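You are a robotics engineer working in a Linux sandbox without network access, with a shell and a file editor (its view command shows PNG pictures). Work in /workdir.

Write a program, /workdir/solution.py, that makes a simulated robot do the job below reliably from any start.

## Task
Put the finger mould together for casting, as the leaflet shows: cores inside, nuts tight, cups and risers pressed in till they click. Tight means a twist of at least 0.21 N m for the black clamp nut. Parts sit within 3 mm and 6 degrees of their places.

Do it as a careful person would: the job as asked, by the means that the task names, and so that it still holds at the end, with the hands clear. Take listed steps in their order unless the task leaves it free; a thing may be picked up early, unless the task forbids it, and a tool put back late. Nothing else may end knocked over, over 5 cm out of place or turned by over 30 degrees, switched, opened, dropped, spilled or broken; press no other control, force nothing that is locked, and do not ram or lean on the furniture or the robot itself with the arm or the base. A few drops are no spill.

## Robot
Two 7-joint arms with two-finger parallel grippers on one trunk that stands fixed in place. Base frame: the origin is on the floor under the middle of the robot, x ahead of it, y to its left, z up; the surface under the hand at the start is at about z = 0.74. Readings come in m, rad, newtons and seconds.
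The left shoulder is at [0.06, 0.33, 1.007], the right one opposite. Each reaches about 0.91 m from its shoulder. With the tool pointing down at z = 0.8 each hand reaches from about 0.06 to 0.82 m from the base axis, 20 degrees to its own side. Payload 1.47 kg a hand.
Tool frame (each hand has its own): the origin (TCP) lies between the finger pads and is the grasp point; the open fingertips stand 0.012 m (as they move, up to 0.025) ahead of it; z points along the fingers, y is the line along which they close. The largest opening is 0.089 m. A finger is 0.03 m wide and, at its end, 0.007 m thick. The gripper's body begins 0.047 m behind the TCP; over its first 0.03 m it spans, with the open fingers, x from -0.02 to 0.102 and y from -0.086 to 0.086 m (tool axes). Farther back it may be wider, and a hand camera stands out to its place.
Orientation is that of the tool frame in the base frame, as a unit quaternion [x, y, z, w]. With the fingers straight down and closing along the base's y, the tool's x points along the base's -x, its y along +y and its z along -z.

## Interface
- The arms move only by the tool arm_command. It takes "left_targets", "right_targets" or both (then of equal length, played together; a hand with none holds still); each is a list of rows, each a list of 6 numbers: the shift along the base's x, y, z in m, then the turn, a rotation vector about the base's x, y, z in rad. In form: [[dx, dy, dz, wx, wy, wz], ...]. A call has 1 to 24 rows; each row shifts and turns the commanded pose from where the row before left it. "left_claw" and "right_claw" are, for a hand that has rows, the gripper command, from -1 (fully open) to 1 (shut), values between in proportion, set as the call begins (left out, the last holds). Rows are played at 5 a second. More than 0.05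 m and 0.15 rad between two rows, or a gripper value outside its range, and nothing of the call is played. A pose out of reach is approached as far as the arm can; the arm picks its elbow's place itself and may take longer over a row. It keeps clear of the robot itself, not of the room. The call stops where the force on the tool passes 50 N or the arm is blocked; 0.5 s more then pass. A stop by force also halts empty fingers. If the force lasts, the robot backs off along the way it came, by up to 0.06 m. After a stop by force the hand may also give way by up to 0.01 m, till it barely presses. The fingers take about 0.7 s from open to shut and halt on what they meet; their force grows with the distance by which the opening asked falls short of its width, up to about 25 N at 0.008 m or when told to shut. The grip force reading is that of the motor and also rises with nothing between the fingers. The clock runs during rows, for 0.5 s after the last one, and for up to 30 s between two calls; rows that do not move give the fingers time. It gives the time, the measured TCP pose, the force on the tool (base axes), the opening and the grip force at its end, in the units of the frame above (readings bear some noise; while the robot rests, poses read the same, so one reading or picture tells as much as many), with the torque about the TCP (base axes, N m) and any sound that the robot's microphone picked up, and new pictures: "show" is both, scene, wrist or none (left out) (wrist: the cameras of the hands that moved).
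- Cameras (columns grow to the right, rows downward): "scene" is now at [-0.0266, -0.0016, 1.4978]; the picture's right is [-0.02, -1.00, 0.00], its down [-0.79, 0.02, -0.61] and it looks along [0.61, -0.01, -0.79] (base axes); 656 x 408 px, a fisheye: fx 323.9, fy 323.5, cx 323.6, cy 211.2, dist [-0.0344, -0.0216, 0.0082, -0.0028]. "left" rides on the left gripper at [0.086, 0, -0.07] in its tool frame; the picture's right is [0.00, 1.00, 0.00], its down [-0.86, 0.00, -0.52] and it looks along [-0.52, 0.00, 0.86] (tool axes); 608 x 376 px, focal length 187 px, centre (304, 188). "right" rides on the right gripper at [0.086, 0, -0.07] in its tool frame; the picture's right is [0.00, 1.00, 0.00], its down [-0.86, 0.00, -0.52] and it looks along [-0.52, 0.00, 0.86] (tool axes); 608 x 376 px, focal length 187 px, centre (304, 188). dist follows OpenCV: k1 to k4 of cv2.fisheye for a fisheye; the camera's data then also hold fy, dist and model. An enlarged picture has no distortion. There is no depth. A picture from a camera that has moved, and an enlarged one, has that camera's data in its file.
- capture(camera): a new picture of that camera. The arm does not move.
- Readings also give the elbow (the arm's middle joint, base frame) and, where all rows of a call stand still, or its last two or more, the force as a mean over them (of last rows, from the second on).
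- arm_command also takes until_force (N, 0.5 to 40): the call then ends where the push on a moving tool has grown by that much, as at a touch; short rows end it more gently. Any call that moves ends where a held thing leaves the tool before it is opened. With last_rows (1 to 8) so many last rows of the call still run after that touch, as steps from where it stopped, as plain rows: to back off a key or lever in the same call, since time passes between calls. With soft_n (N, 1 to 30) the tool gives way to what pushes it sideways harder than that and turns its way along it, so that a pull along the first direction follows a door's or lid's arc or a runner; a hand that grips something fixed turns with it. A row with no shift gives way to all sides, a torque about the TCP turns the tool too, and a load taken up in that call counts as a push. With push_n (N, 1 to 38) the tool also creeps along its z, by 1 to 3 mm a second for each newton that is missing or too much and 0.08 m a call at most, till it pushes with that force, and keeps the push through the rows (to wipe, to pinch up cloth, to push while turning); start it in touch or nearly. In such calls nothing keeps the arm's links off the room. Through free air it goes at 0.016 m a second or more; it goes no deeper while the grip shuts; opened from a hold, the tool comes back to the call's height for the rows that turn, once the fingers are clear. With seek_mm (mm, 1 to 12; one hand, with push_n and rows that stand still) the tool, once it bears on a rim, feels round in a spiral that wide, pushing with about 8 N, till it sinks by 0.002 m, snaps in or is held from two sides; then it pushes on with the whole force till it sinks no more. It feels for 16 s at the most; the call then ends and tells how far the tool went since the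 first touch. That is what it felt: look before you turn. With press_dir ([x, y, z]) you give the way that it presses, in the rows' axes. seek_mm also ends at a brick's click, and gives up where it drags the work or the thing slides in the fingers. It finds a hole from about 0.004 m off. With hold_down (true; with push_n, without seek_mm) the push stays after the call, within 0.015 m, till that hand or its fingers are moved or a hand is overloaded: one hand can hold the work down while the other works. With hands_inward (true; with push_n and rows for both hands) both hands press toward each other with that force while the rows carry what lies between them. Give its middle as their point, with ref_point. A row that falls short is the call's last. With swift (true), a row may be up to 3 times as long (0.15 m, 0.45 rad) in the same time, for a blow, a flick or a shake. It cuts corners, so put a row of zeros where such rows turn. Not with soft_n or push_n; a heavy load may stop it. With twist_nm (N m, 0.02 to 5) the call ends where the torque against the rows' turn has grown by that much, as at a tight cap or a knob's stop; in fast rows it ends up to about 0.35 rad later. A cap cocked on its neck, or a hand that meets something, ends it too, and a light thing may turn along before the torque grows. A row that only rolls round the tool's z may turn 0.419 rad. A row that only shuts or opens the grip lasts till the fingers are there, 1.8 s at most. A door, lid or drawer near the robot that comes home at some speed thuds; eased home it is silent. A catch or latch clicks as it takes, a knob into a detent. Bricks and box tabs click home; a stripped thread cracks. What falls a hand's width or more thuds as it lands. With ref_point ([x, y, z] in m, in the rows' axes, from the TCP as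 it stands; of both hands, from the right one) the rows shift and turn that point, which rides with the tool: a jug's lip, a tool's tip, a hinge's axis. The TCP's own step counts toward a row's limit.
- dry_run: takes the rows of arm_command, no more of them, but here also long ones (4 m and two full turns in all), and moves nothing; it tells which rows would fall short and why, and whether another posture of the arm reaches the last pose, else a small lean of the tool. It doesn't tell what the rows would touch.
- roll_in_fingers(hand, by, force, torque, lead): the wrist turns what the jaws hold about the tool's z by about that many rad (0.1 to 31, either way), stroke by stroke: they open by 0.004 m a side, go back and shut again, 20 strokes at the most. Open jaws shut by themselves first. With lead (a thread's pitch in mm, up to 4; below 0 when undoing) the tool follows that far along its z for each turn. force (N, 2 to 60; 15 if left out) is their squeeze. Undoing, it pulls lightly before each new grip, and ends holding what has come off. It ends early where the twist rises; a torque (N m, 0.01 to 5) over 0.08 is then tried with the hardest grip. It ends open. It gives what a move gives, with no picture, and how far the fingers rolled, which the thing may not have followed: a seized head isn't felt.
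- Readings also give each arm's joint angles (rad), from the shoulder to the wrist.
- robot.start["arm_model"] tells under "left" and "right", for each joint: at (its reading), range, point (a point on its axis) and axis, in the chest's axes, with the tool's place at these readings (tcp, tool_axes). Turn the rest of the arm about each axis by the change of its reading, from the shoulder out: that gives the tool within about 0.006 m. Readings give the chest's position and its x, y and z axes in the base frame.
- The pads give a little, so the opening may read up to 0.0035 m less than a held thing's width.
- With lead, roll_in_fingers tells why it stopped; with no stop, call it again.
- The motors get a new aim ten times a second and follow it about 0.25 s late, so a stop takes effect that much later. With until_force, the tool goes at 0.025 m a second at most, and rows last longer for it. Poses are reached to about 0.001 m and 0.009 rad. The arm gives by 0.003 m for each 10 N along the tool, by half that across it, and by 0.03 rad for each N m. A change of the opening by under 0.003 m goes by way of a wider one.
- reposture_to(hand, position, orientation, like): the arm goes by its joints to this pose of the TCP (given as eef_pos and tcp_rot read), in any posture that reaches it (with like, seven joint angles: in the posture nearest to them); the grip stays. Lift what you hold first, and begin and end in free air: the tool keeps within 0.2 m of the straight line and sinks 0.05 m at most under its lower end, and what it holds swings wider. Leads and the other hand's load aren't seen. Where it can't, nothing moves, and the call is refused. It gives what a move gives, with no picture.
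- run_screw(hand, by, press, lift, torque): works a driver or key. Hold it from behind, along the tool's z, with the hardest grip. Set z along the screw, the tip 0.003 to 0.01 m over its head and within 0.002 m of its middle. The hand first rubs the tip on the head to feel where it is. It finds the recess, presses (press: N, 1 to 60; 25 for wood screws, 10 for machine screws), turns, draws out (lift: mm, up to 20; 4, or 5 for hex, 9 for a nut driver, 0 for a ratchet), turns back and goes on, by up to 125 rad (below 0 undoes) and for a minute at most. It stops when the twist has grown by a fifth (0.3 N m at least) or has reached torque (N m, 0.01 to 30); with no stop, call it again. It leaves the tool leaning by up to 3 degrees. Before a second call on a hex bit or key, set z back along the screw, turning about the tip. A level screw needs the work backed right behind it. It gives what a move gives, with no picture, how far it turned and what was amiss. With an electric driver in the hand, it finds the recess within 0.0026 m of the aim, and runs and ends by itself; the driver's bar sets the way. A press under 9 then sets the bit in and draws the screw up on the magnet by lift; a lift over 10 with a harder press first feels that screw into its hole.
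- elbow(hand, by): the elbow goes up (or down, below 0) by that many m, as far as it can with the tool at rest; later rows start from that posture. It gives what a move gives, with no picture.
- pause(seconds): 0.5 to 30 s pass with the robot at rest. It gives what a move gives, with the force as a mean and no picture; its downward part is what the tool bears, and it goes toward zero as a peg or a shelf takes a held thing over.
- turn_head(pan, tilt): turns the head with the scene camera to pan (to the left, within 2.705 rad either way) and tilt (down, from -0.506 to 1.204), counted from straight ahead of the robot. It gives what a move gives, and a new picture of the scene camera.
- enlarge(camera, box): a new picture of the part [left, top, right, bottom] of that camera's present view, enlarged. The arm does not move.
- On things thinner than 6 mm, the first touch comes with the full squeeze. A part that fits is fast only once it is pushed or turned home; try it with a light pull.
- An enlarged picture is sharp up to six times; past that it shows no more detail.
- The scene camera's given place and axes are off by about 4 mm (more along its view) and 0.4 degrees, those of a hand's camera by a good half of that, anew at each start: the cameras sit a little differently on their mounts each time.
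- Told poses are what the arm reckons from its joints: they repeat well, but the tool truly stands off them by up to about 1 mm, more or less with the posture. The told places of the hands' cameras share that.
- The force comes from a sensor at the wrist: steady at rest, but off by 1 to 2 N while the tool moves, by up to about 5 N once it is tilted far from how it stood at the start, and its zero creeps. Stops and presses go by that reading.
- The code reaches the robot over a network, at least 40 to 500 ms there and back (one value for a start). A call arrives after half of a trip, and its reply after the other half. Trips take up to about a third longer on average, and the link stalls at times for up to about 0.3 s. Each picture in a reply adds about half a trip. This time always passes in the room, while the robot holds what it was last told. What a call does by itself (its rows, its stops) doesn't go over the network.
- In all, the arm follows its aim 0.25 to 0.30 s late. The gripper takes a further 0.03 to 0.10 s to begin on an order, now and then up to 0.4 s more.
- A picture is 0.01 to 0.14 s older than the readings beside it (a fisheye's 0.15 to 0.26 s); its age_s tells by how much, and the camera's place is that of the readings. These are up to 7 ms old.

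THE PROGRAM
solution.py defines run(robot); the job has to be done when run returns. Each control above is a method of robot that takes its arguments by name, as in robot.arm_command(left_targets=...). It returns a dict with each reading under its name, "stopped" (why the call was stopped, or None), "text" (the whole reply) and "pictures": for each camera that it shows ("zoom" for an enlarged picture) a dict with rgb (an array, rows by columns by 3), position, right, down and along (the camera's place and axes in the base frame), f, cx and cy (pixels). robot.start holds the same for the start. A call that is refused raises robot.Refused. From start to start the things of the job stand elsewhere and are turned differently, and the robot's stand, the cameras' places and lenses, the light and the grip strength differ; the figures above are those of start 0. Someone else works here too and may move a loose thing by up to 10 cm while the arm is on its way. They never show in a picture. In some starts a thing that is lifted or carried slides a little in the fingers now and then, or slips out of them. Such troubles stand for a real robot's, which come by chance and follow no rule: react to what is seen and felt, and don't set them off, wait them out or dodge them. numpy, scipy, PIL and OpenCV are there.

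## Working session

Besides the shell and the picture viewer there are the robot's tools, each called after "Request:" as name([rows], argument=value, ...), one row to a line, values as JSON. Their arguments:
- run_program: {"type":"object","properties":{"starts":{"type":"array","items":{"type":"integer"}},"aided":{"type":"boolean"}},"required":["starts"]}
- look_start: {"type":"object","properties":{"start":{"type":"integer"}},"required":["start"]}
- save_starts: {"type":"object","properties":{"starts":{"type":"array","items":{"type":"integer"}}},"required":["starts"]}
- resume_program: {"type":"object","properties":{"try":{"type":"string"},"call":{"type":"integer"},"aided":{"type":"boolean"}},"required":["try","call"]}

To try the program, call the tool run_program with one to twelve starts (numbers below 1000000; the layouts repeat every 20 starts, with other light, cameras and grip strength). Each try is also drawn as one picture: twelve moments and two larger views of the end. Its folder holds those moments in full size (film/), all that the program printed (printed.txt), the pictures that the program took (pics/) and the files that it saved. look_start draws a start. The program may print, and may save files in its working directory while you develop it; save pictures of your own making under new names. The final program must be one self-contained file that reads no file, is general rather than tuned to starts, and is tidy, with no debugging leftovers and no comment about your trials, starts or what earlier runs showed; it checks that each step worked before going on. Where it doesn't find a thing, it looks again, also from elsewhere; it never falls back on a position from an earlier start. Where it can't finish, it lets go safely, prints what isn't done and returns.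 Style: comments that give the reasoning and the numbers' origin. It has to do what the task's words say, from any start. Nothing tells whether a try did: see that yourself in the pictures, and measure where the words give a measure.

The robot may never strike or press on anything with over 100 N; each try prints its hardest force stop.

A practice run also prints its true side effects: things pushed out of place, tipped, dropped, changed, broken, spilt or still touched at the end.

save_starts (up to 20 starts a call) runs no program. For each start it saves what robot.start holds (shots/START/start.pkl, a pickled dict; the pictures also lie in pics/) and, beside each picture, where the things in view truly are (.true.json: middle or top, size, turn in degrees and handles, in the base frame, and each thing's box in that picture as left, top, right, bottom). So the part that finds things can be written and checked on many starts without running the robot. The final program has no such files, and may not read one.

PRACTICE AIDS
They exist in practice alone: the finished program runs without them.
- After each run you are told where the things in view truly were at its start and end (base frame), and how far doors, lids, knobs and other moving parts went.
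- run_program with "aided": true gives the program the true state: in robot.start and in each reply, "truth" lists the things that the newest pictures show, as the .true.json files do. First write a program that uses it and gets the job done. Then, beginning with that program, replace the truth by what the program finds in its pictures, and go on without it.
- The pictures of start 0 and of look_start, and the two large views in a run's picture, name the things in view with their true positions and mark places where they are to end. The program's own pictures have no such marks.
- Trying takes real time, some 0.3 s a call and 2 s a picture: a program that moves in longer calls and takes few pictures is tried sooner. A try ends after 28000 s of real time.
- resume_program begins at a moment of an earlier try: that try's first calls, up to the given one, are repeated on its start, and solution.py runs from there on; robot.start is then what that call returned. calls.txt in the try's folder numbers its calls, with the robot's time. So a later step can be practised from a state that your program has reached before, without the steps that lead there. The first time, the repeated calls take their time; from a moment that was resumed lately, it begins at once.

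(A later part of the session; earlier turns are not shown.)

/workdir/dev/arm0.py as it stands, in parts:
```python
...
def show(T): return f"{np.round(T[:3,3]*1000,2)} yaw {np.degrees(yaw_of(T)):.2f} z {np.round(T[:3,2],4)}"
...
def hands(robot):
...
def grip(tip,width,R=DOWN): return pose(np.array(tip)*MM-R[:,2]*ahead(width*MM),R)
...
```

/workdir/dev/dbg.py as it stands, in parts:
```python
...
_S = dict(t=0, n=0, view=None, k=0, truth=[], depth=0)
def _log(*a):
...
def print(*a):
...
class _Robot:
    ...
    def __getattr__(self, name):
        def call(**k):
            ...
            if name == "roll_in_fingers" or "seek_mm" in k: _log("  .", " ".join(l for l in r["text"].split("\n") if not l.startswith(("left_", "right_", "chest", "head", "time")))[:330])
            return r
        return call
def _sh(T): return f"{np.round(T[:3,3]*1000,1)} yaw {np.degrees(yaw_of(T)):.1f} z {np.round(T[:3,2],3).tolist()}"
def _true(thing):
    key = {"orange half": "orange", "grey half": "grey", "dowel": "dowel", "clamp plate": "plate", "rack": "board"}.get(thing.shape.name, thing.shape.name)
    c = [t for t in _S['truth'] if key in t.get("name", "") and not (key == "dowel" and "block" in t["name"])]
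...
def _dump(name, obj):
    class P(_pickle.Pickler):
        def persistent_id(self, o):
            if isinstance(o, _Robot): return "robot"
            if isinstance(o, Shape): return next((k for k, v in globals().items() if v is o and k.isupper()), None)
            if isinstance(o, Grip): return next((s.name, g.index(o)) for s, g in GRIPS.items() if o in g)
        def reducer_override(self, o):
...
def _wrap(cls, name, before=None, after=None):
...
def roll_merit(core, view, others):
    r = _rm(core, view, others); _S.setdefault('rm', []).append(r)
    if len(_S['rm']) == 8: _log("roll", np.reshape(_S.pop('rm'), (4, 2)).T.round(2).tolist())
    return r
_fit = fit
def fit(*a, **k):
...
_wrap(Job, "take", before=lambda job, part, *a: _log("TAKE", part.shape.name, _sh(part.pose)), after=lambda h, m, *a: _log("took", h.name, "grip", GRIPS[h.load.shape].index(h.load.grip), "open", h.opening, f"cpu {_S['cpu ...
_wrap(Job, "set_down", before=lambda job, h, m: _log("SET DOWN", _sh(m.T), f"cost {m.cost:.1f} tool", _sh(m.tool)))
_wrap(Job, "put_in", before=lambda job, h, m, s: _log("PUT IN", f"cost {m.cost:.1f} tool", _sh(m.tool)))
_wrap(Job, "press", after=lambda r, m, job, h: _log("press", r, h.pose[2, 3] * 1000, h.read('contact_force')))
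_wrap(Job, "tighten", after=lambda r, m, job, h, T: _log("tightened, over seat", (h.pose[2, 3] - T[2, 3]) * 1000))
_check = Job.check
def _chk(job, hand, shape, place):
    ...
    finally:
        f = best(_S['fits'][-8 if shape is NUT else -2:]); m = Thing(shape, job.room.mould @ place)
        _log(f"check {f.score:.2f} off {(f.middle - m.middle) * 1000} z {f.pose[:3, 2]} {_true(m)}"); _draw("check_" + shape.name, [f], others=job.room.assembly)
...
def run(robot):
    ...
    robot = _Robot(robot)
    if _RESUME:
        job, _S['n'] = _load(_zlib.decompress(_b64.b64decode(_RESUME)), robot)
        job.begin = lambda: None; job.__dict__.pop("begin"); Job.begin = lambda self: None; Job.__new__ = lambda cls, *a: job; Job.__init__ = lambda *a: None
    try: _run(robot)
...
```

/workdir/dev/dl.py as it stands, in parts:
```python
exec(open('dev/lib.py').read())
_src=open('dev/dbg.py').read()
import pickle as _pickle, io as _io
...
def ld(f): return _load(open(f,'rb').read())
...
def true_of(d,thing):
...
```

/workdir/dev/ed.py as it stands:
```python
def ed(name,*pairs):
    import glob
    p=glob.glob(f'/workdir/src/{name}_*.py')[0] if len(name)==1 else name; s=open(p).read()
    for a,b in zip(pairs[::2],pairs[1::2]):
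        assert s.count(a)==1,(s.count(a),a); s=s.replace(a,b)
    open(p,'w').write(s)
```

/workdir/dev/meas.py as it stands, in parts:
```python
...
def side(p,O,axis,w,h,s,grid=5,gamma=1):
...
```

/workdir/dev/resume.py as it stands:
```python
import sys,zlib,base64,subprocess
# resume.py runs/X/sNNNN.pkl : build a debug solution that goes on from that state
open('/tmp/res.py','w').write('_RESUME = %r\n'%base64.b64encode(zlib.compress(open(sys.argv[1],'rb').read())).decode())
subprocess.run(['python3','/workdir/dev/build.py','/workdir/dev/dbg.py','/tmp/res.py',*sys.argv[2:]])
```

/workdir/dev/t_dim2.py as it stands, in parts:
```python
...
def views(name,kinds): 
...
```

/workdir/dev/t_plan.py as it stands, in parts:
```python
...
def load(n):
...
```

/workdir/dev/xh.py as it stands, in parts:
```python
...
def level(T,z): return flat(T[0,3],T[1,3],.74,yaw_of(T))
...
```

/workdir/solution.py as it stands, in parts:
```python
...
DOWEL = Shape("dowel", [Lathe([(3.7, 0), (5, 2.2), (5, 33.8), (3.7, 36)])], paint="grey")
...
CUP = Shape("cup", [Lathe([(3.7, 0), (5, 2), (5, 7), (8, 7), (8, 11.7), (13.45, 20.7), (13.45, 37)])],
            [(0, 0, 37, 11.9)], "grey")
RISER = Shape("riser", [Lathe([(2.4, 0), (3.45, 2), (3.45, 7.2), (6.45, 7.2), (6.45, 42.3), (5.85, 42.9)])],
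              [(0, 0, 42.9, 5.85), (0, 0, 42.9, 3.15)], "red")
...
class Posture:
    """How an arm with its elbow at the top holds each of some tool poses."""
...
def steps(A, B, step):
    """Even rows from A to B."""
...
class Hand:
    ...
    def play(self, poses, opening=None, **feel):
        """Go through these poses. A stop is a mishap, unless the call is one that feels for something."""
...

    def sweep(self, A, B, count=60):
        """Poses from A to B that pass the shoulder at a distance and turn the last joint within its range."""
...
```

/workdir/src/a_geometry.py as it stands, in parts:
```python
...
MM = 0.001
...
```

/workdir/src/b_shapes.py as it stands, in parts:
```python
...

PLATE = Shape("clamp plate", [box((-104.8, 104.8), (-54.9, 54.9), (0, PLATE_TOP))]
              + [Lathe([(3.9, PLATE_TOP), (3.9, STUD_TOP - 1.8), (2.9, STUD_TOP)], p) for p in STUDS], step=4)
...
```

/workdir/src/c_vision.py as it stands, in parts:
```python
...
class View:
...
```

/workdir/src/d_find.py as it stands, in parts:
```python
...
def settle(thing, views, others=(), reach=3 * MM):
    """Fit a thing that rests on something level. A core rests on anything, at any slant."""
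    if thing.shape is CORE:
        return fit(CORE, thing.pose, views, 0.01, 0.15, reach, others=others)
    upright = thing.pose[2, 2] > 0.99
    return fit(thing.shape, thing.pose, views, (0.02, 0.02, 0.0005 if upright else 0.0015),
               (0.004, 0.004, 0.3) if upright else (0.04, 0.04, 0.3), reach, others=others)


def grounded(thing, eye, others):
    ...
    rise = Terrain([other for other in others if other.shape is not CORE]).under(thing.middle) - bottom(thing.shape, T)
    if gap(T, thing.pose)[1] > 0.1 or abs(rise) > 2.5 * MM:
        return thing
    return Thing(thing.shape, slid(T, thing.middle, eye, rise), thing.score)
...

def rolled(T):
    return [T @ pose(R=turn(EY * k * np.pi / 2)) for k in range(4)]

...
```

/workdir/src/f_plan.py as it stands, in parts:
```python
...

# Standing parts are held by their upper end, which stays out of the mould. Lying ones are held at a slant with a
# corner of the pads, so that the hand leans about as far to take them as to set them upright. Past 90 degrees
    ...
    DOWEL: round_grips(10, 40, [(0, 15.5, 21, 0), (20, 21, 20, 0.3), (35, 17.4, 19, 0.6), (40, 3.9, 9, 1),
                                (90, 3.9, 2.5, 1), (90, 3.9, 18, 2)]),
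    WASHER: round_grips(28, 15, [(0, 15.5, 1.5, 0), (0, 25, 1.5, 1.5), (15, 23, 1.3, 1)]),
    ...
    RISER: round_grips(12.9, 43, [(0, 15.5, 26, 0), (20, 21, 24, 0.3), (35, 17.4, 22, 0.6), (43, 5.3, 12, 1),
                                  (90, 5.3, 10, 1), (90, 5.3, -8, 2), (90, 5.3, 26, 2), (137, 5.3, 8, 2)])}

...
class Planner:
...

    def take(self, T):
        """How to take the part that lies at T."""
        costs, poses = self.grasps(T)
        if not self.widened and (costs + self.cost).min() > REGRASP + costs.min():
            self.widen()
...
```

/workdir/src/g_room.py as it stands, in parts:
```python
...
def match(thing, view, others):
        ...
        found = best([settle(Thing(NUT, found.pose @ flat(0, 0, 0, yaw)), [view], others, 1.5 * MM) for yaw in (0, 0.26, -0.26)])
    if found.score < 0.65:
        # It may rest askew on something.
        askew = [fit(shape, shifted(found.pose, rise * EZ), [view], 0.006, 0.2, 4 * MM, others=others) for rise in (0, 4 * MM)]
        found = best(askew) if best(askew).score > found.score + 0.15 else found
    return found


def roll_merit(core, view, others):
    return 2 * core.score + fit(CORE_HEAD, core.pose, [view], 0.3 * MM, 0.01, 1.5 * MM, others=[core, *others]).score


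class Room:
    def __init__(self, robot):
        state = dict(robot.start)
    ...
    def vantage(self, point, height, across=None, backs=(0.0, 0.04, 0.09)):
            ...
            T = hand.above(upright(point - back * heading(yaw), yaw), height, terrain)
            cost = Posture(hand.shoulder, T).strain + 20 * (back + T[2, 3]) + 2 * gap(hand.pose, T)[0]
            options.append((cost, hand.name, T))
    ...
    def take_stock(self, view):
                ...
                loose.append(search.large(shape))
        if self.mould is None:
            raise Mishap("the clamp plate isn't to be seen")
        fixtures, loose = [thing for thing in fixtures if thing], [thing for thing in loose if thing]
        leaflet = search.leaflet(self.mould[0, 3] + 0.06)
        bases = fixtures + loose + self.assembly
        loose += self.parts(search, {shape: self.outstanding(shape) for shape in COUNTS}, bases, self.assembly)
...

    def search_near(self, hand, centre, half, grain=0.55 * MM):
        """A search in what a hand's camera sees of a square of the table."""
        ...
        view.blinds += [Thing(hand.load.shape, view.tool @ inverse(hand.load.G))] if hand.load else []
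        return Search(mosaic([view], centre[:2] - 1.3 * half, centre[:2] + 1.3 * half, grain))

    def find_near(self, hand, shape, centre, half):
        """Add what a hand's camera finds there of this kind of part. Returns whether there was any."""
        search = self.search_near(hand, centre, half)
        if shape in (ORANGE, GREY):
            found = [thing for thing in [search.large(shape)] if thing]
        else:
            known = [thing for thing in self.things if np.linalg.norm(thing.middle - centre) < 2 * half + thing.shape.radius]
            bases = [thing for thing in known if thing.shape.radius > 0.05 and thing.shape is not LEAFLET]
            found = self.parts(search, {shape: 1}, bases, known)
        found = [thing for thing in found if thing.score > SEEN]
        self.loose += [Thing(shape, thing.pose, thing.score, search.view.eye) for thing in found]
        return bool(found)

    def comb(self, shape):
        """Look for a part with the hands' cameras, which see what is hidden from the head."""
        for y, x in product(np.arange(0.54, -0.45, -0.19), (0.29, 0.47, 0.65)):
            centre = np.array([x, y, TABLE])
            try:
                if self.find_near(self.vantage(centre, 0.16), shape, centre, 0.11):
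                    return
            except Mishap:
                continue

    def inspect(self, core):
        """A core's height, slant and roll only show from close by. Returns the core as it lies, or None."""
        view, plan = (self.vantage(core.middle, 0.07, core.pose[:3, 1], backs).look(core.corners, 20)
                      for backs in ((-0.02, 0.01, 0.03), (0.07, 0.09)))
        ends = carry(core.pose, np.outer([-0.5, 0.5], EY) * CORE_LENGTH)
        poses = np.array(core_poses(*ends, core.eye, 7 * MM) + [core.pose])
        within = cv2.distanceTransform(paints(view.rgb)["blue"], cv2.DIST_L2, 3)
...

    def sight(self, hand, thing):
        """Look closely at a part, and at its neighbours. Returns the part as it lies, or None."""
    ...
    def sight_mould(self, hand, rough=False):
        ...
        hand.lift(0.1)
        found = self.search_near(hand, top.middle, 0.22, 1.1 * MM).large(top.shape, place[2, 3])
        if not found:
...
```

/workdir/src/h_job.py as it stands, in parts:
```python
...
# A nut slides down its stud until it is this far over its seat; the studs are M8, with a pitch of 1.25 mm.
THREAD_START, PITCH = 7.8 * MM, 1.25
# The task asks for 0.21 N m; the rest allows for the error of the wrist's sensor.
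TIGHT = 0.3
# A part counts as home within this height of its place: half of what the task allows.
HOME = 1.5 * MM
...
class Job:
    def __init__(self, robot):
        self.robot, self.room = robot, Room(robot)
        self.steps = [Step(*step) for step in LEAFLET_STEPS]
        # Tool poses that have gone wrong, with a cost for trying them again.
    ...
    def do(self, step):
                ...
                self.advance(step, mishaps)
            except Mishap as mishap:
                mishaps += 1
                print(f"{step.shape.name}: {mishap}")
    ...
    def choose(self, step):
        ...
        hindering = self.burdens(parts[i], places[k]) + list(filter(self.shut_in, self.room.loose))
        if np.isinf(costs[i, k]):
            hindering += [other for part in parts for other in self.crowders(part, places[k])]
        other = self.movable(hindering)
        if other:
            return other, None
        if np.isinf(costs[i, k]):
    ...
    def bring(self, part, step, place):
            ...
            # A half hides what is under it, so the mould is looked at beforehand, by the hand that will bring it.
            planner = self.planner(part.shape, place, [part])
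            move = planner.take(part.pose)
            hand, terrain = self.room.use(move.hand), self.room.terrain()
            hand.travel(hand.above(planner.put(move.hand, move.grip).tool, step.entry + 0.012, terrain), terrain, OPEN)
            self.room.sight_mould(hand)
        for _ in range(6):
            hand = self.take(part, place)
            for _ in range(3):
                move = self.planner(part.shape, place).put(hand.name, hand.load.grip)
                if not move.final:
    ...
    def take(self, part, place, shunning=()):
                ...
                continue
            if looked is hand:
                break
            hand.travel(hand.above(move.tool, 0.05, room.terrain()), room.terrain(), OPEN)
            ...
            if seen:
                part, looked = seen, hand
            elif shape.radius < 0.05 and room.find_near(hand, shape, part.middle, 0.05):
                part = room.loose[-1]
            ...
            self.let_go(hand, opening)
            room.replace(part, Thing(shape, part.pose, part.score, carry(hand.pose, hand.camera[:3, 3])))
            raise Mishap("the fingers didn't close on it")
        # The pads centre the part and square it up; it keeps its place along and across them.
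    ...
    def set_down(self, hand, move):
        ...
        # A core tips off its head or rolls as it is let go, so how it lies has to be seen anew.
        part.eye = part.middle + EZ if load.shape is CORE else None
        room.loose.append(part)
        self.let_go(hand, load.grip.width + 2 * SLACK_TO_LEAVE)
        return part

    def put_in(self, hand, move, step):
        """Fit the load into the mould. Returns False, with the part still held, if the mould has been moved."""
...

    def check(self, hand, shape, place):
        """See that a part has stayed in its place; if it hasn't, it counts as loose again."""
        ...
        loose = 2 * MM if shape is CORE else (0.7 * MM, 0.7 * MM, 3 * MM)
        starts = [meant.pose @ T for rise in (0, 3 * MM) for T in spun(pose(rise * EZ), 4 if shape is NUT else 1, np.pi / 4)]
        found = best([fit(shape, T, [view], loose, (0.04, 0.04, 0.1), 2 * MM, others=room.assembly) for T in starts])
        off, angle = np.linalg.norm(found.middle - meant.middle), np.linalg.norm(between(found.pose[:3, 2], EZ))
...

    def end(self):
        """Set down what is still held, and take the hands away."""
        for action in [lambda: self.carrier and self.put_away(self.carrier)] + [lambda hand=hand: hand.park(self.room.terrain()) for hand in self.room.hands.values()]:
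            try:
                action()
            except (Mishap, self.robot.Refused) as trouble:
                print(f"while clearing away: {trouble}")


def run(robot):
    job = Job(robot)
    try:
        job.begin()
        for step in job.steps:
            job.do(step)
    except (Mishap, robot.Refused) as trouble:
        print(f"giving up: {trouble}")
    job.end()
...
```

```bash
cd /workdir; cp -r src /tmp/src_before_c6; cat > /tmp/e1.py <<'E'
import sys; sys.path.insert(0,'dev')
from ed import ed
ed('b','box((-104.8, 104.8), (-54.9, 54.9), (0, PLATE_TOP))','box((-104.3, 104.3), (-54.3, 54.3), (0, PLATE_TOP))')
ed('d','''    """Fit a thing that rests on something level. A core rests on anything, at any slant."""
    if thing.shape is CORE:
        return fit(CORE, thing.pose, views, 0.01, 0.15, reach, others=others)
    upright = thing.pose[2, 2] > 0.99
    return fit(thing.shape, thing.pose, views, (0.02, 0.02, 0.0005 if upright else 0.0015),
               (0.004, 0.004, 0.3) if upright else (0.04, 0.04, 0.3), reach, others=others)
''','''    """Fit a thing whose height and tilt are known."""
    if thing.shape is CORE:
        return fit(CORE, thing.pose, views, (0.01, 0.01, 0.1 * MM), (0.002, 0.002, 0.15), reach, others=others)
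    upright = thing.pose[2, 2] > 0.99
    return fit(thing.shape, thing.pose, views, (0.02, 0.02, 0.0005 if upright else 0.001),
               (0.004, 0.004, 0.3) if upright else (0.03, 0.03, 0.3), reach, others=others)


def fit_freely(shape, T, views, others=(), reach=3 * MM):
    """Fit a thing that may rest on anything, at any slant."""
    return fit(shape, T, views, 0.01, 0.15, reach, others=others)
''','''    if gap(T, thing.pose)[1] > 0.1 or abs(rise) > 2.5 * MM:
''','''    # A standing part may be deep in a hole; for a lying one there is no such doubt.
    if gap(T, thing.pose)[1] > 0.1 or abs(rise) > (2.5 * MM if abs(T[2, 2]) > 0.9 else 5 * MM):
''')
ed('g','''    if found.score < 0.65:
        # It may rest askew on something.
        askew = [fit(shape, shifted(found.pose, rise * EZ), [view], 0.006, 0.2, 4 * MM, others=others) for rise in (0, 4 * MM)]
        found = best(askew) if best(askew).score > found.score + 0.15 else found
    return found


def roll_merit(core, view, others):
    return 2 * core.score + fit(CORE_HEAD, core.pose, [view], 0.3 * MM, 0.01, 1.5 * MM, others=[core, *others]).score
''','''    if found.score < 0.65 and shape is not CORE:
        # It may rest askew on something.
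        starts = [shifted(found.pose, rise * EZ) for rise in (0, 4 * MM)]
        for axis, angle in product((EX, EY), (0.07, -0.07, 0.16, -0.16)) if shape in (ORANGE, GREY) else ():
            T = thing.pose @ pose(R=turn(axis * angle))
            starts.append(slid(T, thing.middle, view.eye if thing.eye is None else thing.eye, TABLE - bottom(shape, T)))
        askew = best([fit_freely(shape, T, [view], others, 1.3 * step) for T in starts])
        askew = fit_freely(shape, askew.pose, [view], others, 2 * MM)
        found = askew if askew.score > found.score + 0.15 else found
    return found


def roll_merit(core, view, others):
    """How well a core's roll suits a view. The ribs look much alike any way up, but the head sits 2 mm off the axis."""
    core = fit_freely(CORE, core.pose, [view], others)
    return 2 * core.score + fit(CORE_HEAD, core.pose, [view], 0.3 * MM, 0.01, 1.5 * MM, others=[core, *others]).score
''','''        view, plan = (self.vantage(core.middle, 0.07, core.pose[:3, 1], backs).look(core.corners, 20)
                      for backs in ((-0.02, 0.01, 0.03), (0.07, 0.09)))
        ends''','''        views = [self.vantage(core.middle, 0.07, core.pose[:3, 1], backs).look(core.corners, 20)
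                 for backs in ((-0.02, 0.01, 0.03), (0.07, 0.09))]
        return self.confirm(core, match_core(core, views, self.around(core)))
        ends''')
s=open('src/g_room.py').read()
a=s.index('        ends = carry(core.pose, np.outer([-0.5'); b=s.index('    def sight(self')
s=s[:a].rstrip('\n')+'\n\n'+s[b:]
s=s.replace('''class Room:
''','''def match_core(core, views, others):
    """Fit a core that was seen from afar. The first view is slanted and shows whether the head sits high or low;
    the second is from above and shows whether it sits to one side."""
    view = views[0]
    ends = carry(core.pose, np.outer([-0.5, 0.5], EY) * CORE_LENGTH)
    poses = np.array(core_poses(*ends, core.eye, 7 * MM) + [core.pose])
    within = cv2.distanceTransform(paints(view.rgb)["blue"], cv2.DIST_L2, 3)
    within = np.minimum(within, 3 * MM * view.f / np.linalg.norm(view.eye - core.middle))
    merit = lookup(within, view.project(carry_each(poses, np.outer(np.linspace(-0.064, 0.064, 33), EY)))).mean(1)
    fits = []
    for _ in range(4):
        T = poses[merit.argmax()]
        merit[np.abs(poses[:, :3, 3] - T[:3, 3]).max(1) < 3.5 * MM] = -1
        fits += [fit_freely(CORE, R, [view]) for R in rolled(T)]
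    # One that fits badly with any face down may lean on something by an edge.
    fits = [fit_freely(CORE, R, [view], others, 2 * MM) for R in rolled(best(fits).pose, 4 if best(fits).score > 0.8 else 12)]
    found = max(fits, key=lambda found: sum(roll_merit(found, view, others) for view in views))
    return fit_freely(CORE, found.pose, views, others, 2 * MM)


class Room:
''')
open('src/g_room.py','w').write(s)
ed('d','''def rolled(T):
    return [T @ pose(R=turn(EY * k * np.pi / 2)) for k in range(4)]''','''def rolled(T, count=4):
    return [T @ pose(R=turn(EY * 2 * np.pi * k / count)) for k in range(count)]''')
E
python3 /tmp/e1.py; cat > /tmp/t4.py <<'E'
exec(open('dev/dl.py').read())
for n in (95,112,172,189,208):
    d=ld(f'runs/018_start8/v{n:04d}m.pkl'); t0=time.time(); r=match(d['thing'],d['view'],d['others']); print(n,f"{r.score:.2f}",show(r.pose),time.time()-t0)
E
python3 /tmp/t4.py; cat dev/t_roll.py | head -30; ls runs/018_start6/pics | head -5; ls runs/018_start6/pics | wc -l
```

```text
95 0.93 [276.55 265.52 751.01] yaw -77.49 z [-0.024  0.096  0.995] 0.5709590911865234
112 0.94 [276.2  265.68 751.02] yaw -77.40 z [-0.025  0.096  0.995] 0.5912477970123291
172 0.95 [276.67 265.37 750.92] yaw -77.51 z [-0.025  0.096  0.995] 0.6211714744567871
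189 0.94 [276.32 265.31 750.75] yaw -77.50 z [-0.026  0.097  0.995] 0.5883309841156006
208 0.95 [277.12 266.97 750.81] yaw -77.56 z [-0.025  0.104  0.994] 0.5773220062255859
exec(open('dev/dl.py').read())
for f in sorted(sum([glob.glob(f'runs/{p}*/v????.pkl') for p in sys.argv[1:]],[])):
    d=ld(f)
    if d['found'].shape is not CORE or d['thing'].eye is None: continue
    view,others=d['view'],d['others']; t=true_of(d,d['found'])
    fits = [settle(Thing(CORE, R), [view], others, 2 * MM) for R in rolled(d['found'].pose)]
    heads = [fit(CORE_HEAD, found.pose, [view], 0.3 * MM, 0.01, 1.5 * MM, others=[found, *others]) for found in fits]
    o=np.argsort([-a.score-b.score for a,b in zip(fits,heads)])
    print(f[5:],t and t['tilt'],' | '.join(f"{np.degrees(np.arccos(fits[k].pose[2,2])):3.0f}: {fits[k].score:.2f}+{heads[k].score:.2f}" for k in o))
000_left.json
000_left.png
000_right.json
000_right.png
000_scene.json
440
```

```bash
cd /workdir; ls runs/018_start6/pics | sed -n 30,50p | tr '\n' ' '; cat runs/018_start6/pics/$(ls runs/018_start6/pics | sed -n 41p); grep -n enlarge runs/018_start6/calls.txt | sed -n 14,24p | tr '\n' ' '
```

```text
021_zoom.png 023_zoom.json 023_zoom.png 026_zoom.json 026_zoom.png 032_zoom.json 032_zoom.png 036_zoom.json 036_zoom.png 039_zoom.json 039_zoom.png 043_zoom.json 043_zoom.png 046_zoom.json 046_zoom.png 048_zoom.json 048_zoom.png 051_zoom.json 051_zoom.png 053_zoom.json 053_zoom.png {"position": [0.3805, -0.2342, 0.8895], "right": [0.9243, 0.3817, -0.0018], "down": [0.3285, -0.7928, 0.5134], "along": [0.1946, -0.4751, -0.8582], "f": 470.0, "cx": 299.0, "cy": 407.8, "age_s": 0.043}25:25 74.5 s enlarge 28:28 80.2 s enlarge 30:30 85.8 s enlarge 33:33 94.5 s enlarge 35:35 101.0 s enlarge 37:37 104.0 s enlarge 39:39 109.5 s enlarge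 41:41 112.7 s enlarge 45:45 120.7 s enlarge 55:55 142.4 s enlarge 61:61 157.1 s enlarge 
```

```bash
cd /workdir; cat > dev/t_core.py <<'E'
exec(open('dev/dl.py').read())
np.set_printoptions(precision=2,suppress=True,linewidth=200)
for run in sys.argv[1:]:
  for run in sorted(glob.glob(f'runs/{run}*')):
    Z=[(f,json.load(open(f))) for f in sorted(glob.glob(run+'/pics/*_zoom.json'),key=lambda f:int(os.path.basename(f).split('_')[0]))]
    for f in sorted(glob.glob(run+'/v????.pkl')):
        d=ld(f)
        if d['found'].shape is not CORE or d['thing'].eye is None: continue
        v=d['view']; k=int(np.argmin([np.abs(np.array(j['position'])-v.told[:3,3]).max()+abs(j['f']-v.f)*1e-4+abs(j['cx']-.5-v.centre[0])*1e-4 for _,j in Z]))
        pf,j=Z[k-1]; v0=View(dict(j,rgb=np.array(Image.open(pf[:-4]+'png').convert('RGB'))))
        C=inverse(v.told)@v.frame; v0.frame=v0.told@C
        v0.blinds=[Thing(b.shape,v0.told@inverse(v.told)@b.pose) for b in v.blinds]
        t0=time.time(); r=match_core(d['thing'],[v0,v],d['others']); t=true_of(d,r)
        e=lambda x:(x.middle-t['centre'])*1000 if t else None
        print(f[5:],'tilt',t and t['tilt'],f"old {d['found'].score:.2f} {np.degrees(np.arccos(d['found'].pose[2,2])):3.0f} {d['found'].pose[2,1]:.3f}",e(d['found']),f"new {r.score:.2f} {np.degrees(np.arccos(r.pose[2,2])):3.0f} {r.pose[2,1]:.3f}",e(r),f"{time.time()-t0:.0f}s",flush=True)
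E
python3 dev/t_core.py 018_start6 018_start8 > /tmp/o1 & python3 dev/t_core.py 018_start11 018_start14 > /tmp/o2; wait; cat /tmp/o1 /tmp/o2 | cut -c5-
```

```text
start6/v0033.pkl tilt 1 old 0.88   2 -0.009 [1.97 0.16 0.05] new 0.88   1 -0.024 [ 1.89 -0.37  0.62] 1s
start6/v0037.pkl tilt 90 old 0.91  90 0.155 [ 1.91 -0.23 -0.25] new 0.89  89 0.142 [ 1.35 -0.24 -0.7 ] 1s
start6/v0041.pkl tilt 26 old 0.65   9 -0.141 [2.8  0.03 1.33] new 0.86  29 -0.135 [ 1.12 -0.7   0.36] 2s
start6/v0065.pkl tilt 90 old 0.90  91 -0.004 [ 1.25 -0.07  0.24] new 0.49  91 -0.001 [4.   1.48 4.12] 1s
start6/v0169.pkl tilt 90 old 0.88  89 0.019 [ 0.87 -0.18  0.72] new 0.87  89 0.004 [ 0.64 -0.07  0.54] 1s
start6/v0384.pkl tilt 90 old 0.86  90 -0.002 [-0.07 -0.09  0.59] new 0.87  90 -0.014 [-0.19  0.07  0.42] 1s
start6/v0425.pkl tilt 90 old 0.88  90 0.002 [ 0.93 -0.18  0.6 ] new 0.87  90 -0.015 [0.7  0.14 0.33] 1s
start6/v0480.pkl tilt 90 old 0.87  90 -0.003 [ 0.07 -0.15  0.61] new 0.89  89 -0.015 [ 0.06 -0.02  0.63] 1s
start8/v0035.pkl tilt 1 old 0.92   2 -0.006 [-0.37  0.32  0.05] new 0.86   1 -0.020 [0.26 0.48 0.95] 1s
start8/v0040.pkl tilt 7 old 0.93   6 -0.105 [-0.64 -0.21 -0.48] new 0.88   7 -0.117 [-0.54 -0.03 -0.43] 1s
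start8/v0046.pkl tilt 0 old 0.89   2 0.023 [-0.04  0.09  0.16] new 0.86   1 0.002 [0.11 0.32 0.52] 1s
start8/v0311.pkl tilt 1 old 0.89   1 0.004 [ 0.88 -0.81 -0.12] new 0.63   0 0.006 [ 0.7  -0.54  0.32] 1s
start11/v0033.pkl tilt 90 old 0.94  92 -0.003 [-0.78 -0.19  0.14] new 0.87  92 -0.014 [-0.68 -0.52 -0.24] 1s
start11/v0039.pkl tilt 90 old 0.91  91 -0.076 [ 0.06 -0.16 -0.45] new 0.84  92 -0.092 [-0.17 -0.04 -0.49] 1s
start11/v0047.pkl tilt 8 old 0.87   9 0.156 [-0.59  0.01  0.54] new 0.89   8 0.145 [-0.52  0.13  0.59] 1s
start11/v0152.pkl tilt 90 old 0.85  89 -0.005 [-1.37 -1.79  0.46] new 0.82  89 -0.015 [-1.33 -1.65  0.35] 1s
start11/v0193.pkl tilt 90 old 0.84  91 0.003 [-1.35 -0.32  0.13] new 0.81  92 -0.008 [-1.49 -0.52  0.33] 1s
start14/v0032.pkl tilt 90 old 0.88  89 -0.003 [-1.33 -1.87  0.44] new 0.84  87 -0.012 [-1.2  -2.03  0.11] 1s
start14/v0036.pkl tilt 0 old 0.80   2 0.019 [-0.88 -0.96  0.47] new 0.83   1 0.006 [-0.62 -1.1   0.3 ] 1s
start14/v0042.pkl tilt 90 old 0.89  89 -0.012 [-1.18 -1.02  0.09] new 0.58  88 -0.017 [-3.34 -1.11 -1.03] 1s
start14/v0135.pkl tilt 0 old 0.82   2 0.019 [-0.53 -0.28  0.43] new 0.83   1 0.004 [-0.44 -0.15  0.65] 1s
start14/v0181.pkl tilt 1 old 0.92   1 -0.002 [-0.09  1.33 -0.41] new 0.86   1 -0.018 [ 0.17  1.15 -0.05] 1s
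start14/v0227.pkl tilt 90 old 0.90  89 -0.003 [-0.67 -0.29  0.43] new 0.84  88 -0.013 [-0.68 -0.46  0.32] 1s
```

```bash
cd /workdir; cat > /tmp/e2.py <<'E'
import sys; sys.path.insert(0,'dev')
from ed import ed
ed('g','''    return fit_freely(CORE, found.pose, views, others, 2 * MM)
''','''    # Views by two different hands may disagree too much to be fitted together.
    joint = fit_freely(CORE, found.pose, views, others, 2 * MM)
    return joint if joint.score > found.score - 0.12 else found
''','''20 * (back + T[2, 3]) + 2 * gap(hand.pose, T)[0]''','''20 * (back + T[2, 3]) + 4 * gap(hand.pose, T)[0]''',
'''    def inspect(self, core):
        """A core's height, slant and roll only show from close by. Returns the core as it lies, or None."""
        views = [self.vantage(core.middle, 0.07, core.pose[:3, 1], backs).look(core.corners, 20)
                 for backs in ((-0.02, 0.01, 0.03), (0.07, 0.09))]
        return self.confirm(core, match_core(core, views, self.around(core)))
''','''    def inspect(self, part):
        """Go and look closely at a part that was seen from afar. Returns it as it lies, or None."""
        if part.shape is not CORE:
            return self.sight(self.vantage(part.middle, 0.06 + 0.8 * part.shape.radius), part)
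        views = [self.vantage(part.middle, 0.07, part.pose[:3, 1], backs).look(part.corners, 20)
                 for backs in ((-0.02, 0.01, 0.03), (0.07, 0.09))]
        return self.confirm(part, match_core(part, views, self.around(part)))

    def doubt(self, part):
        """Have a part count as not yet seen closely. Returns it."""
        part.eye = part.middle + EZ if part.eye is None else part.eye
        return part
''',
'''        if self.mould is None:
            raise Mishap("the clamp plate isn't to be seen")
''','''        if self.mould is None:
            self.comb(PLATE)
        if self.mould is None:
            raise Mishap("the clamp plate isn't to be seen")
''',
'''        search = self.search_near(hand, centre, half)
        if shape in (ORANGE, GREY):
            found = [thing for thing in [search.large(shape)] if thing]
        else:
            known = [thing for thing in self.things if np.linalg.norm(thing.middle - centre) < 2 * half + thing.shape.radius]
            bases = [thing for thing in known if thing.shape.radius > 0.05 and thing.shape is not LEAFLET]
            found = self.parts(search, {shape: 1}, bases, known)
        found = [thing for thing in found if thing.score > SEEN]
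        self.loose += [Thing(shape, thing.pose, thing.score, search.view.eye) for thing in found]
        return bool(found)

    def comb(self, shape):
        """Look for a part with the hands' cameras, which see what is hidden from the head."""
        for y, x in product(np.arange(0.54, -0.45, -0.19), (0.29, 0.47, 0.65)):
            centre = np.array([x, y, TABLE])
            try:
                if self.find_near(self.vantage(centre, 0.16), shape, centre, 0.11):
                    return
            except Mishap:
                continue
''','''        search = self.search_near(hand, centre, half)
        known = [thing for thing in self.things if np.linalg.norm(thing.middle - centre) < 2 * half + thing.shape.radius]
        if shape in (PLATE, ORANGE, GREY):
            for thing in known:
                search.claim(thing, thing.shape is shape)
            found = [thing for thing in [search.large(shape)] if thing]
        else:
            bases = [thing for thing in known if thing.shape.radius > 0.05 and thing.shape is not LEAFLET]
            found = [thing for thing in self.parts(search, {shape: 1}, bases, known) if thing.score > SEEN]
        for thing in found:
            thing.eye = search.view.eye
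            self.set_mould(thing.pose) if shape is PLATE else self.loose.append(thing)
        return bool(found)

    def comb(self, shape):
        """Look for a part with the hands' cameras, which see what is hidden from the head."""
        big = shape in (PLATE, ORANGE, GREY)
        columns, spacing, height, half = ((0.42,), 0.24, 0.27, 0.22) if big else ((0.29, 0.47, 0.65), 0.19, 0.16, 0.11)
        for y, x in product(np.arange(0.54, -0.45, -spacing), columns):
            centre = np.array([x, y, TABLE])
            try:
                if self.find_near(self.vantage(centre, height), shape, centre, half):
                    return
            except Mishap:
                continue
''',
'''    def search_near(self, hand, centre, half, grain=0.55 * MM):''','''    def search_near(self, hand, centre, half):''',
'''centre[:2] + 1.3 * half, grain))''','''centre[:2] + 1.3 * half, max(0.55 * MM, half / 200)))''',
'''top.middle, 0.22, 1.1 * MM)''','''top.middle, 0.22)''')
ed('f','''    def take(self, T):
        """How to take the part that lies at T."""
        costs, poses = self.grasps(T)
''','''    def take(self, T, ready=None):
        """How to take the part that lies at T. A hand that is there already is changed only for a clear gain."""
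        costs, poses = self.grasps(T)
        costs += [[2.5 * (ready not in (None, name))] for name in SHOULDERS]
''','''# Standing parts are held''','''def end_grips(length, past):
    """A peg that lies along a wall can still be held end to end."""
    return [Grip((-past, 0, length / 2), -EX, side * EZ, length, 2.5, False) for side in (1, -1)]


# Standing parts are held''',
'''(90, 3.9, 2.5, 1), (90, 3.9, 18, 2)]),''','''(90, 3.9, 2.5, 1), (90, 3.9, 18, 2)]) + end_grips(36, 3.4),''',
'''(90, 5.3, 26, 2), (137, 5.3, 8, 2)])}''','''(90, 5.3, 26, 2), (137, 5.3, 8, 2)]) + end_grips(42.9, 4.5)}''')
ed('h','''        if np.isinf(costs[i, k]):
            self.shunned.clear()
            raise''','''        if np.isinf(costs[i, k]):
            self.shunned.clear()
            for part in parts:
                self.room.inspect(self.room.doubt(part))
            raise''',
'''            planner = self.planner(part.shape, place, [part])
            move = planner.take(part.pose)
            hand, terrain = self.room.use(move.hand), self.room.terrain()
            hand.travel(hand.above(planner.put(move.hand, move.grip).tool, step.entry + 0.012, terrain), terrain, OPEN)
            self.room.sight_mould(hand)
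''','''            planner = self.planner(part.shape, place, [part])
            move = planner.take(part.pose)
            move = planner.put(move.hand, move.grip)
            if move.final:
                # From 0.06 m further along the mould and 0.15 m up, both its ends are in the picture.
                hand, terrain = self.room.use(move.hand), self.room.terrain()
                hand.travel(hand.above(move.tool @ pose(0.06 * EX), 0.15, terrain), terrain, OPEN)
                self.room.sight_mould(hand)
''',
'''            move = planner.take(part.pose)
            if np.isinf(move.cost):
                raise Mishap("no hand can get at it")
''','''            move = planner.take(part.pose, looked)
            if np.isinf(move.cost):
                raise Mishap("no hand can get at it")
''','''            if looked is hand:
                break''','''            if looked == hand.name:
                break''','''part, looked = seen, hand
''','''part, looked = seen, hand.name
''','''            room.replace(part, Thing(shape, part.pose, part.score, carry(hand.pose, hand.camera[:3, 3])))
''','''            room.doubt(part)
''','''        part.eye = part.middle + EZ if load.shape is CORE else None
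        room.loose.append(part)
''','''        room.loose.append(room.doubt(part) if load.shape is CORE else part)
''',
'''                    self.let_go(hand, load.grip.width + 2 * SLACK_TO_LEAVE)
                    self.check(hand, shape, place)
''','''                    self.let_go(hand, load.grip.width + 2 * SLACK_TO_LEAVE)
                    if shape is not NUT:
                        self.check(hand, shape, place)
''',
'''        starts = [meant.pose @ T for rise in (0, 3 * MM) for T in spun(pose(rise * EZ), 4 if shape is NUT else 1, np.pi / 4)]
''','''        starts = [shifted(meant.pose, rise * EZ) for rise in (0, 3 * MM)]
''')
ed('dev/dbg.py','''_wrap(Job, "set_down"''','''_play = Hand.play
def _pl(hand, poses, opening=None, **feel):
    r = _play(hand, poses, opening, **feel)
    if feel and r["stopped"] and not hand.load: _log("  . empty stop, short", (hand.pose[:3, 3] - poses[-1][:3, 3]) * 1000, "F", hand.read("contact_force"), "M", hand.read("moment"), "J", hand.read("joint angles"))
    return r
Hand.play = _pl
_wrap(Job, "set_down"''',"_S['fits'][-8 if shape is NUT else -2:]","_S['fits'][-2:]",
'''    if len(_S['rm']) == 8: _log("roll", np.reshape(_S.pop('rm'), (4, 2)).T.round(2).tolist())
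    return r
''','''    return r
_mc = match_core
def match_core(*a):
    r = _mc(*a); _log("roll", np.reshape(_S.pop('rm'), (-1, 2)).sum(1).round(2).tolist()); return r
''')
E
python3 /tmp/e2.py; grep -n "tightened\|roll_in\|fingers rolled" runs/017_start0/log.txt runs/018_start8/log.txt | cut -c1-330 | head -20
```

```text
runs/017_start0/log.txt:145:   666 c278      . fingers rolled: 20.246 strokes: 7
runs/017_start0/log.txt:146:   727 c279      . fingers rolled: 15.708 strokes: 6
runs/017_start0/log.txt:147:   752 c280      . roll_in_fingers the twist at the wrist rose to the torque asked for heard None
runs/017_start0/log.txt:148:   752 c280      . fingers rolled: 1.92 strokes: 3 stopped: the twist at the wrist rose to the torque asked for
runs/017_start0/log.txt:149:   752 c280   tightened, over seat 2.2032057640670732
runs/017_start0/log.txt:161:   854 c301      . fingers rolled: 18.85 strokes: 7
runs/017_start0/log.txt:162:   916 c302      . fingers rolled: 16.232 strokes: 6
runs/017_start0/log.txt:163:   950 c303      . roll_in_fingers the twist at the wrist rose to the torque asked for heard None
runs/017_start0/log.txt:164:   950 c303      . fingers rolled: 3.194 strokes: 4 stopped: the twist at the wrist rose to the torque asked for
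runs/017_start0/log.txt:165:   950 c303   tightened, over seat 0.5803438050884235
runs/018_start8/log.txt:223:  1145 c480      . fingers rolled: 19.897 strokes: 7
runs/018_start8/log.txt:224:  1207 c481      . fingers rolled: 15.708 strokes: 6
runs/018_start8/log.txt:225:  1232 c482      . roll_in_fingers the twist at the wrist rose to the torque asked for heard None
runs/018_start8/log.txt:226:  1232 c482      . fingers rolled: 2.321 strokes: 3 stopped: the twist at the wrist rose to the torque asked for
runs/018_start8/log.txt:227:  1232 c482   tightened, over seat 1.5097292344800062
runs/018_start8/log.txt:239:  1339 c505      . fingers rolled: 18.85 strokes: 7
runs/018_start8/log.txt:240:  1400 c506      . fingers rolled: 15.708 strokes: 6
runs/018_start8/log.txt:241:  1434 c507      . roll_in_fingers the twist at the wrist rose to the torque asked for heard None
runs/018_start8/log.txt:242:  1434 c507      . fingers rolled: 3.595 strokes: 4 stopped: the twist at the wrist rose to the torque asked for
runs/018_start8/log.txt:243:  1434 c507   tightened, over seat 3.26321437731536
```

```bash
cd /workdir; cat > /tmp/e3.py <<'E'
import sys; sys.path.insert(0,'dev')
from ed import ed
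s=open('src/h_job.py').read()
a=s.index('    def put_in(self'); b=s.index('    def check(self')
s=s[:a]+'''    def approach(self, hand, place, step):
        """Bring the load over its place. Returns False if the mould has been moved."""
        room, half = self.room, step.shape in (ORANGE, GREY)

        def hover():
            return hand.above(room.mould @ place @ hand.load.grip.G, step.entry + 0.012, room.terrain())

        # A half hides what is under it, so it first stops beside the mould.
        stops = [hand.above(shifted(hover(), side * room.mould[:3, 1]), 0, room.terrain()) for side in ((0.16, -0.16) if half else (0,))]
        hand.travel(min(stops, key=lambda T: Posture(hand.shoulder, T).strain + 30 * T[2, 3] + 3 * T[0, 3]), room.terrain())
        if not room.sight_mould(hand, rough=half):
            return False
        if half:
            hand.travel(hover(), room.terrain())
        return True

    def put_in(self, hand, move, step):
        """Fit the load into the mould. Returns False, with the part still held, if the mould has been moved."""
        room, load, shape = self.room, hand.load, step.shape
        place = inverse(room.mould) @ move.T
        for attempt in range(4):
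            if not self.approach(hand, place, step):
                return False
            self.find_in_hand(hand)
            T, hover, hand.sounds = room.mould @ place @ load.G, hand.aim, ""
            touch = self.lower(hand, T, step.entry, 0.5 * MM if shape is CORE else 1.5 * MM)
            if self.seat(hand, T, attempt):
                self.let_go(hand, load.grip.width + 2 * SLACK_TO_LEAVE)
                if shape is not NUT:
                    self.check(hand, shape, place)
                return True
            print(f"the {shape.name} stopped {(hand.pose[2, 3] - T[2, 3]) / MM:.1f} mm short of home")
            # Where a peg met the top of the mould tells how far down it sits in the fingers.
            if shape in (DOWEL, CUP, RISER) and abs(touch - step.entry) < 5 * MM:
                load.G = shifted(load.G, (touch - step.entry) * EZ)
            hand.lift(max(hover[2, 3] - hand.aim[2, 3], 5 * MM))
        self.shunned.append((hand.name, move.tool, 3))
        raise Mishap("it wouldn't go in")

    def seat(self, hand, T, attempt):
        """Bring a lowered part home, to the tool pose T. Returns whether it got there and is fast where it must be."""
        shape = hand.load.shape

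        def entered():
            allowed = {NUT: THREAD_START + 2.5 * MM, CUP: 3.5 * MM, RISER: 3.5 * MM}.get(shape, HOME)
            return hand.pose[2, 3] - T[2, 3] < allowed or "snap" in hand.sounds

        # A part that has caught on a rim is felt into its hole. A core has none, and would only be dragged.
        for _ in range(0 if shape is CORE else 2 if attempt else 1):
            if not entered():
                hand.play([hand.aim] * 2, push_n=6, seek_mm=3 + attempt // 2, press_dir=[0, 0, -1])
        return entered() and (self.tighten(hand) if shape is NUT else self.press(hand) if shape in (CUP, RISER) else True)

    def press(self, hand):
        """Press a cup or a riser in until it clicks."""
        for force in (12, 22):
            hand.play(steps(hand.aim, shifted(hand.aim, -(3 + 0.3 * force) * MM * EZ), MM), until_force=force)
            if "snap" in hand.sounds:
                return True
        return False

    def tighten(self, hand):
        """Spin a nut down until the twist at the wrist shows it tight. One that binds before it has run
        two thirds of its thread sits askew; it is spun off again. Returns whether it is tight on its seat."""
        load, hand.load, rolled = hand.load, None, 0
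        for torque in [TIGHT] * 5 + [JUST_TIGHT] * 2:
            reply = hand.roll(31, torque=torque, lead=PITCH / MM)
            rolled += reply["fingers rolled"]
            if "torque asked for" in (reply["stopped"] or ""):
                break
        else:
            self.let_go(hand, 0.04)
            raise Mishap("the nut didn't come tight")
        if rolled / (2 * np.pi) * PITCH > THREAD_START * 2 / 3:
            return True
        for _ in range(3):
            hand.roll(-31, torque=2 * TIGHT, lead=-PITCH / MM)
            if hand.opening < load.grip.width + 3 * MM:
                hand.load = load
                return False
        self.let_go(hand, 0.04)
        raise Mishap("the nut is stuck on its stud")

'''+s[b:]
a=s.index('    def end(self)'); b=s.index('def run(robot)')
s=s[:a]+'''    def end(self):
        """Set down what is still held, and take the hands away."""
        try:
            if self.carrier:
                self.put_away(self.carrier)
        except self.troubles as trouble:
            print(f"a part couldn't be set down: {trouble}")
        for hand in self.room.hands.values():
            try:
                hand.park(self.room.terrain())
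            except self.troubles as trouble:
                print(f"the {hand.name} hand couldn't be taken away: {trouble}")


'''+s[b:]
open('src/h_job.py','w').write(s)
ed('h','THREAD_START, PITCH = 7.8 * MM, 1.25\n','THREAD_START, PITCH = 7.8 * MM, 1.25 * MM\n',
'''# The task asks for 0.21 N m; the rest allows for the error of the wrist's sensor.
TIGHT = 0.3
''','''# The task asks for 0.21 N m; the rest allows for the error of the wrist's sensor. Weak fingers may only reach the less.
TIGHT, JUST_TIGHT = 0.3, 0.24
''','''        self.robot, self.room = robot, Room(robot)
''','''        self.room, self.troubles = Room(robot), (Mishap, robot.Refused)
''','''            except Mishap as mishap:
                mishaps += 1''','''            except self.troubles as mishap:
                mishaps += 1''','except (Mishap, robot.Refused) as trouble:\n        print(f"giving','except job.troubles as trouble:\n        print(f"giving')
ed('e','''    def sweep(self, A, B''','''    def roll(self, by, **how):
        reply = self.call("roll_in_fingers", hand=self.name, by=by, force=15, **how)
        self.aim = self.pose
        return reply

    def sweep(self, A, B''')
ed('dev/dbg.py','''_wrap(Job, "tighten", after=lambda r, m, job, h, T: _log("tightened, over seat", (h.pose[2, 3] - T[2, 3]) * 1000))''',
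'''_wrap(Job, "tighten", after=lambda r, m, job, h: _log("tightened", r, h.pose[2, 3] * 1000))''',
'''    if _RESUME:
''','''    if _RESUME and robot.start["time_s"] > 1:
''','''        job.begin = lambda: None; job.__dict__.pop("begin"); Job''','''        job.troubles = (Mishap, robot.Refused); Job''',
'''            if isinstance(o, _Robot): return "robot"
''','''            if isinstance(o, _Robot): return "robot"
            if isinstance(o, type) and o.__name__ == "Refused": return "Mishap"
''')
E
python3 /tmp/e3.py; python3 dev/resume.py runs/018_start8/s0647.pkl; python3 -m pyflakes solution.py 2>/dev/null | head; cat dev/plan_all.sh; python3 dev/t_plan.py 6 2>&1 | tail -8
```

```text
export OMP_NUM_THREADS=1; (python3 dev/t_plan.py 0 1 2 3 4 5 6 7 8 9 > /tmp/f1.txt 2>&1 & python3 dev/t_plan.py 10 11 12 13 14 15 16 17 18 19 > /tmp/f2.txt 2>&1; wait); cat /tmp/f1.txt /tmp/f2.txt
6 23s ASIDE cor r27/10>14 c8.2 | ASIDE cup r0/0>0 c9.0 | cor l37/45>31 r0/0>0 c11.3
```

Request:
resume_program(try="018_start8", call=647, aided=true)

```text
start 8: the program ran to its end; ended at 1955 s after 122 calls; force stops 0; side effects: none; picture: runs/019_start8/film.png
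truly, at the start (base frame, m): clamp plate middle [0.425, 0.055, 0.773], turned -90.0 degrees; orange mould half middle [0.279, 0.319, 0.748], turned -77.0 degrees; grey mould half middle [0.477, 0.291, 0.748], turned 102.0 degrees; finger core middle [0.301, -0.074, 0.754], turned -7.0 degrees; finger core middle [0.302, 0.072, 0.748], turned 10.0 degrees; finger core middle [0.475, -0.227, 0.768], turned 4.0 degrees; steel dowel middle [0.233, -0.052, 0.758], turned 20.0 degrees; clamp washer middle [0.236, 0.145, 0.744], turned -120.0 degrees; steel dowel middle [0.532, 0.147, 0.758], turned 68.0 degrees; clamp washer middle [0.525, 0.079, 0.744], turned 17.0 degrees; pouring cup middle [0.543, -0.202, 0.758], turned -176.0 degrees; vent riser middle [0.509, 0.047, 0.746], turned 150.0 degrees; pouring cup middle [0.54, -0.285, 0.758], turned -121.0 degrees; vent riser middle [0.347, -0.11, 0.755], turned -90.0 degrees; pouring cup middle [0.539, -0.155, 0.758], turned -114.0 degrees; vent riser middle [0.387, -0.337, 0.761], turned -42.0 degrees
truly, at the end (base frame, m): clamp plate middle [0.425, 0.055, 0.773], turned -90.0 degrees; orange mould half middle [0.425, 0.056, 0.758], turned -90.0 degrees; grey mould half middle [0.425, 0.056, 0.774], turned -90.0 degrees; finger core middle [0.417, 0.056, 0.768], turned -90.0 degrees; finger core middle [0.417, 0.09, 0.768], turned -90.0 degrees; finger core middle [0.417, 0.022, 0.768], turned -90.0 degrees; steel dowel middle [0.467, 0.0, 0.768], turned 68.0 degrees; clamp washer middle [0.425, -0.028, 0.786], turned 2.0 degrees; pouring cup middle [0.397, 0.09, 0.794], turned -89.0 degrees; vent riser middle [0.459, 0.056, 0.797], turned -8.0 degrees; pouring cup middle [0.397, 0.056, 0.794], turned -77.0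 degrees; vent riser middle [0.459, 0.09, 0.797], turned -156.0 degrees; pouring cup middle [0.397, 0.022, 0.794], turned -100.0 degrees; vent riser middle [0.459, 0.022, 0.797], turned 33.0 degrees; black clamp nut middle [0.425, -0.028, 0.801], turned 103.0 degrees; black clamp nut middle [0.425, 0.138, 0.801], turned 23.0 degrees
riser: the fingers didn't close on it
riser: the fingers didn't close on it
the mould is together
```

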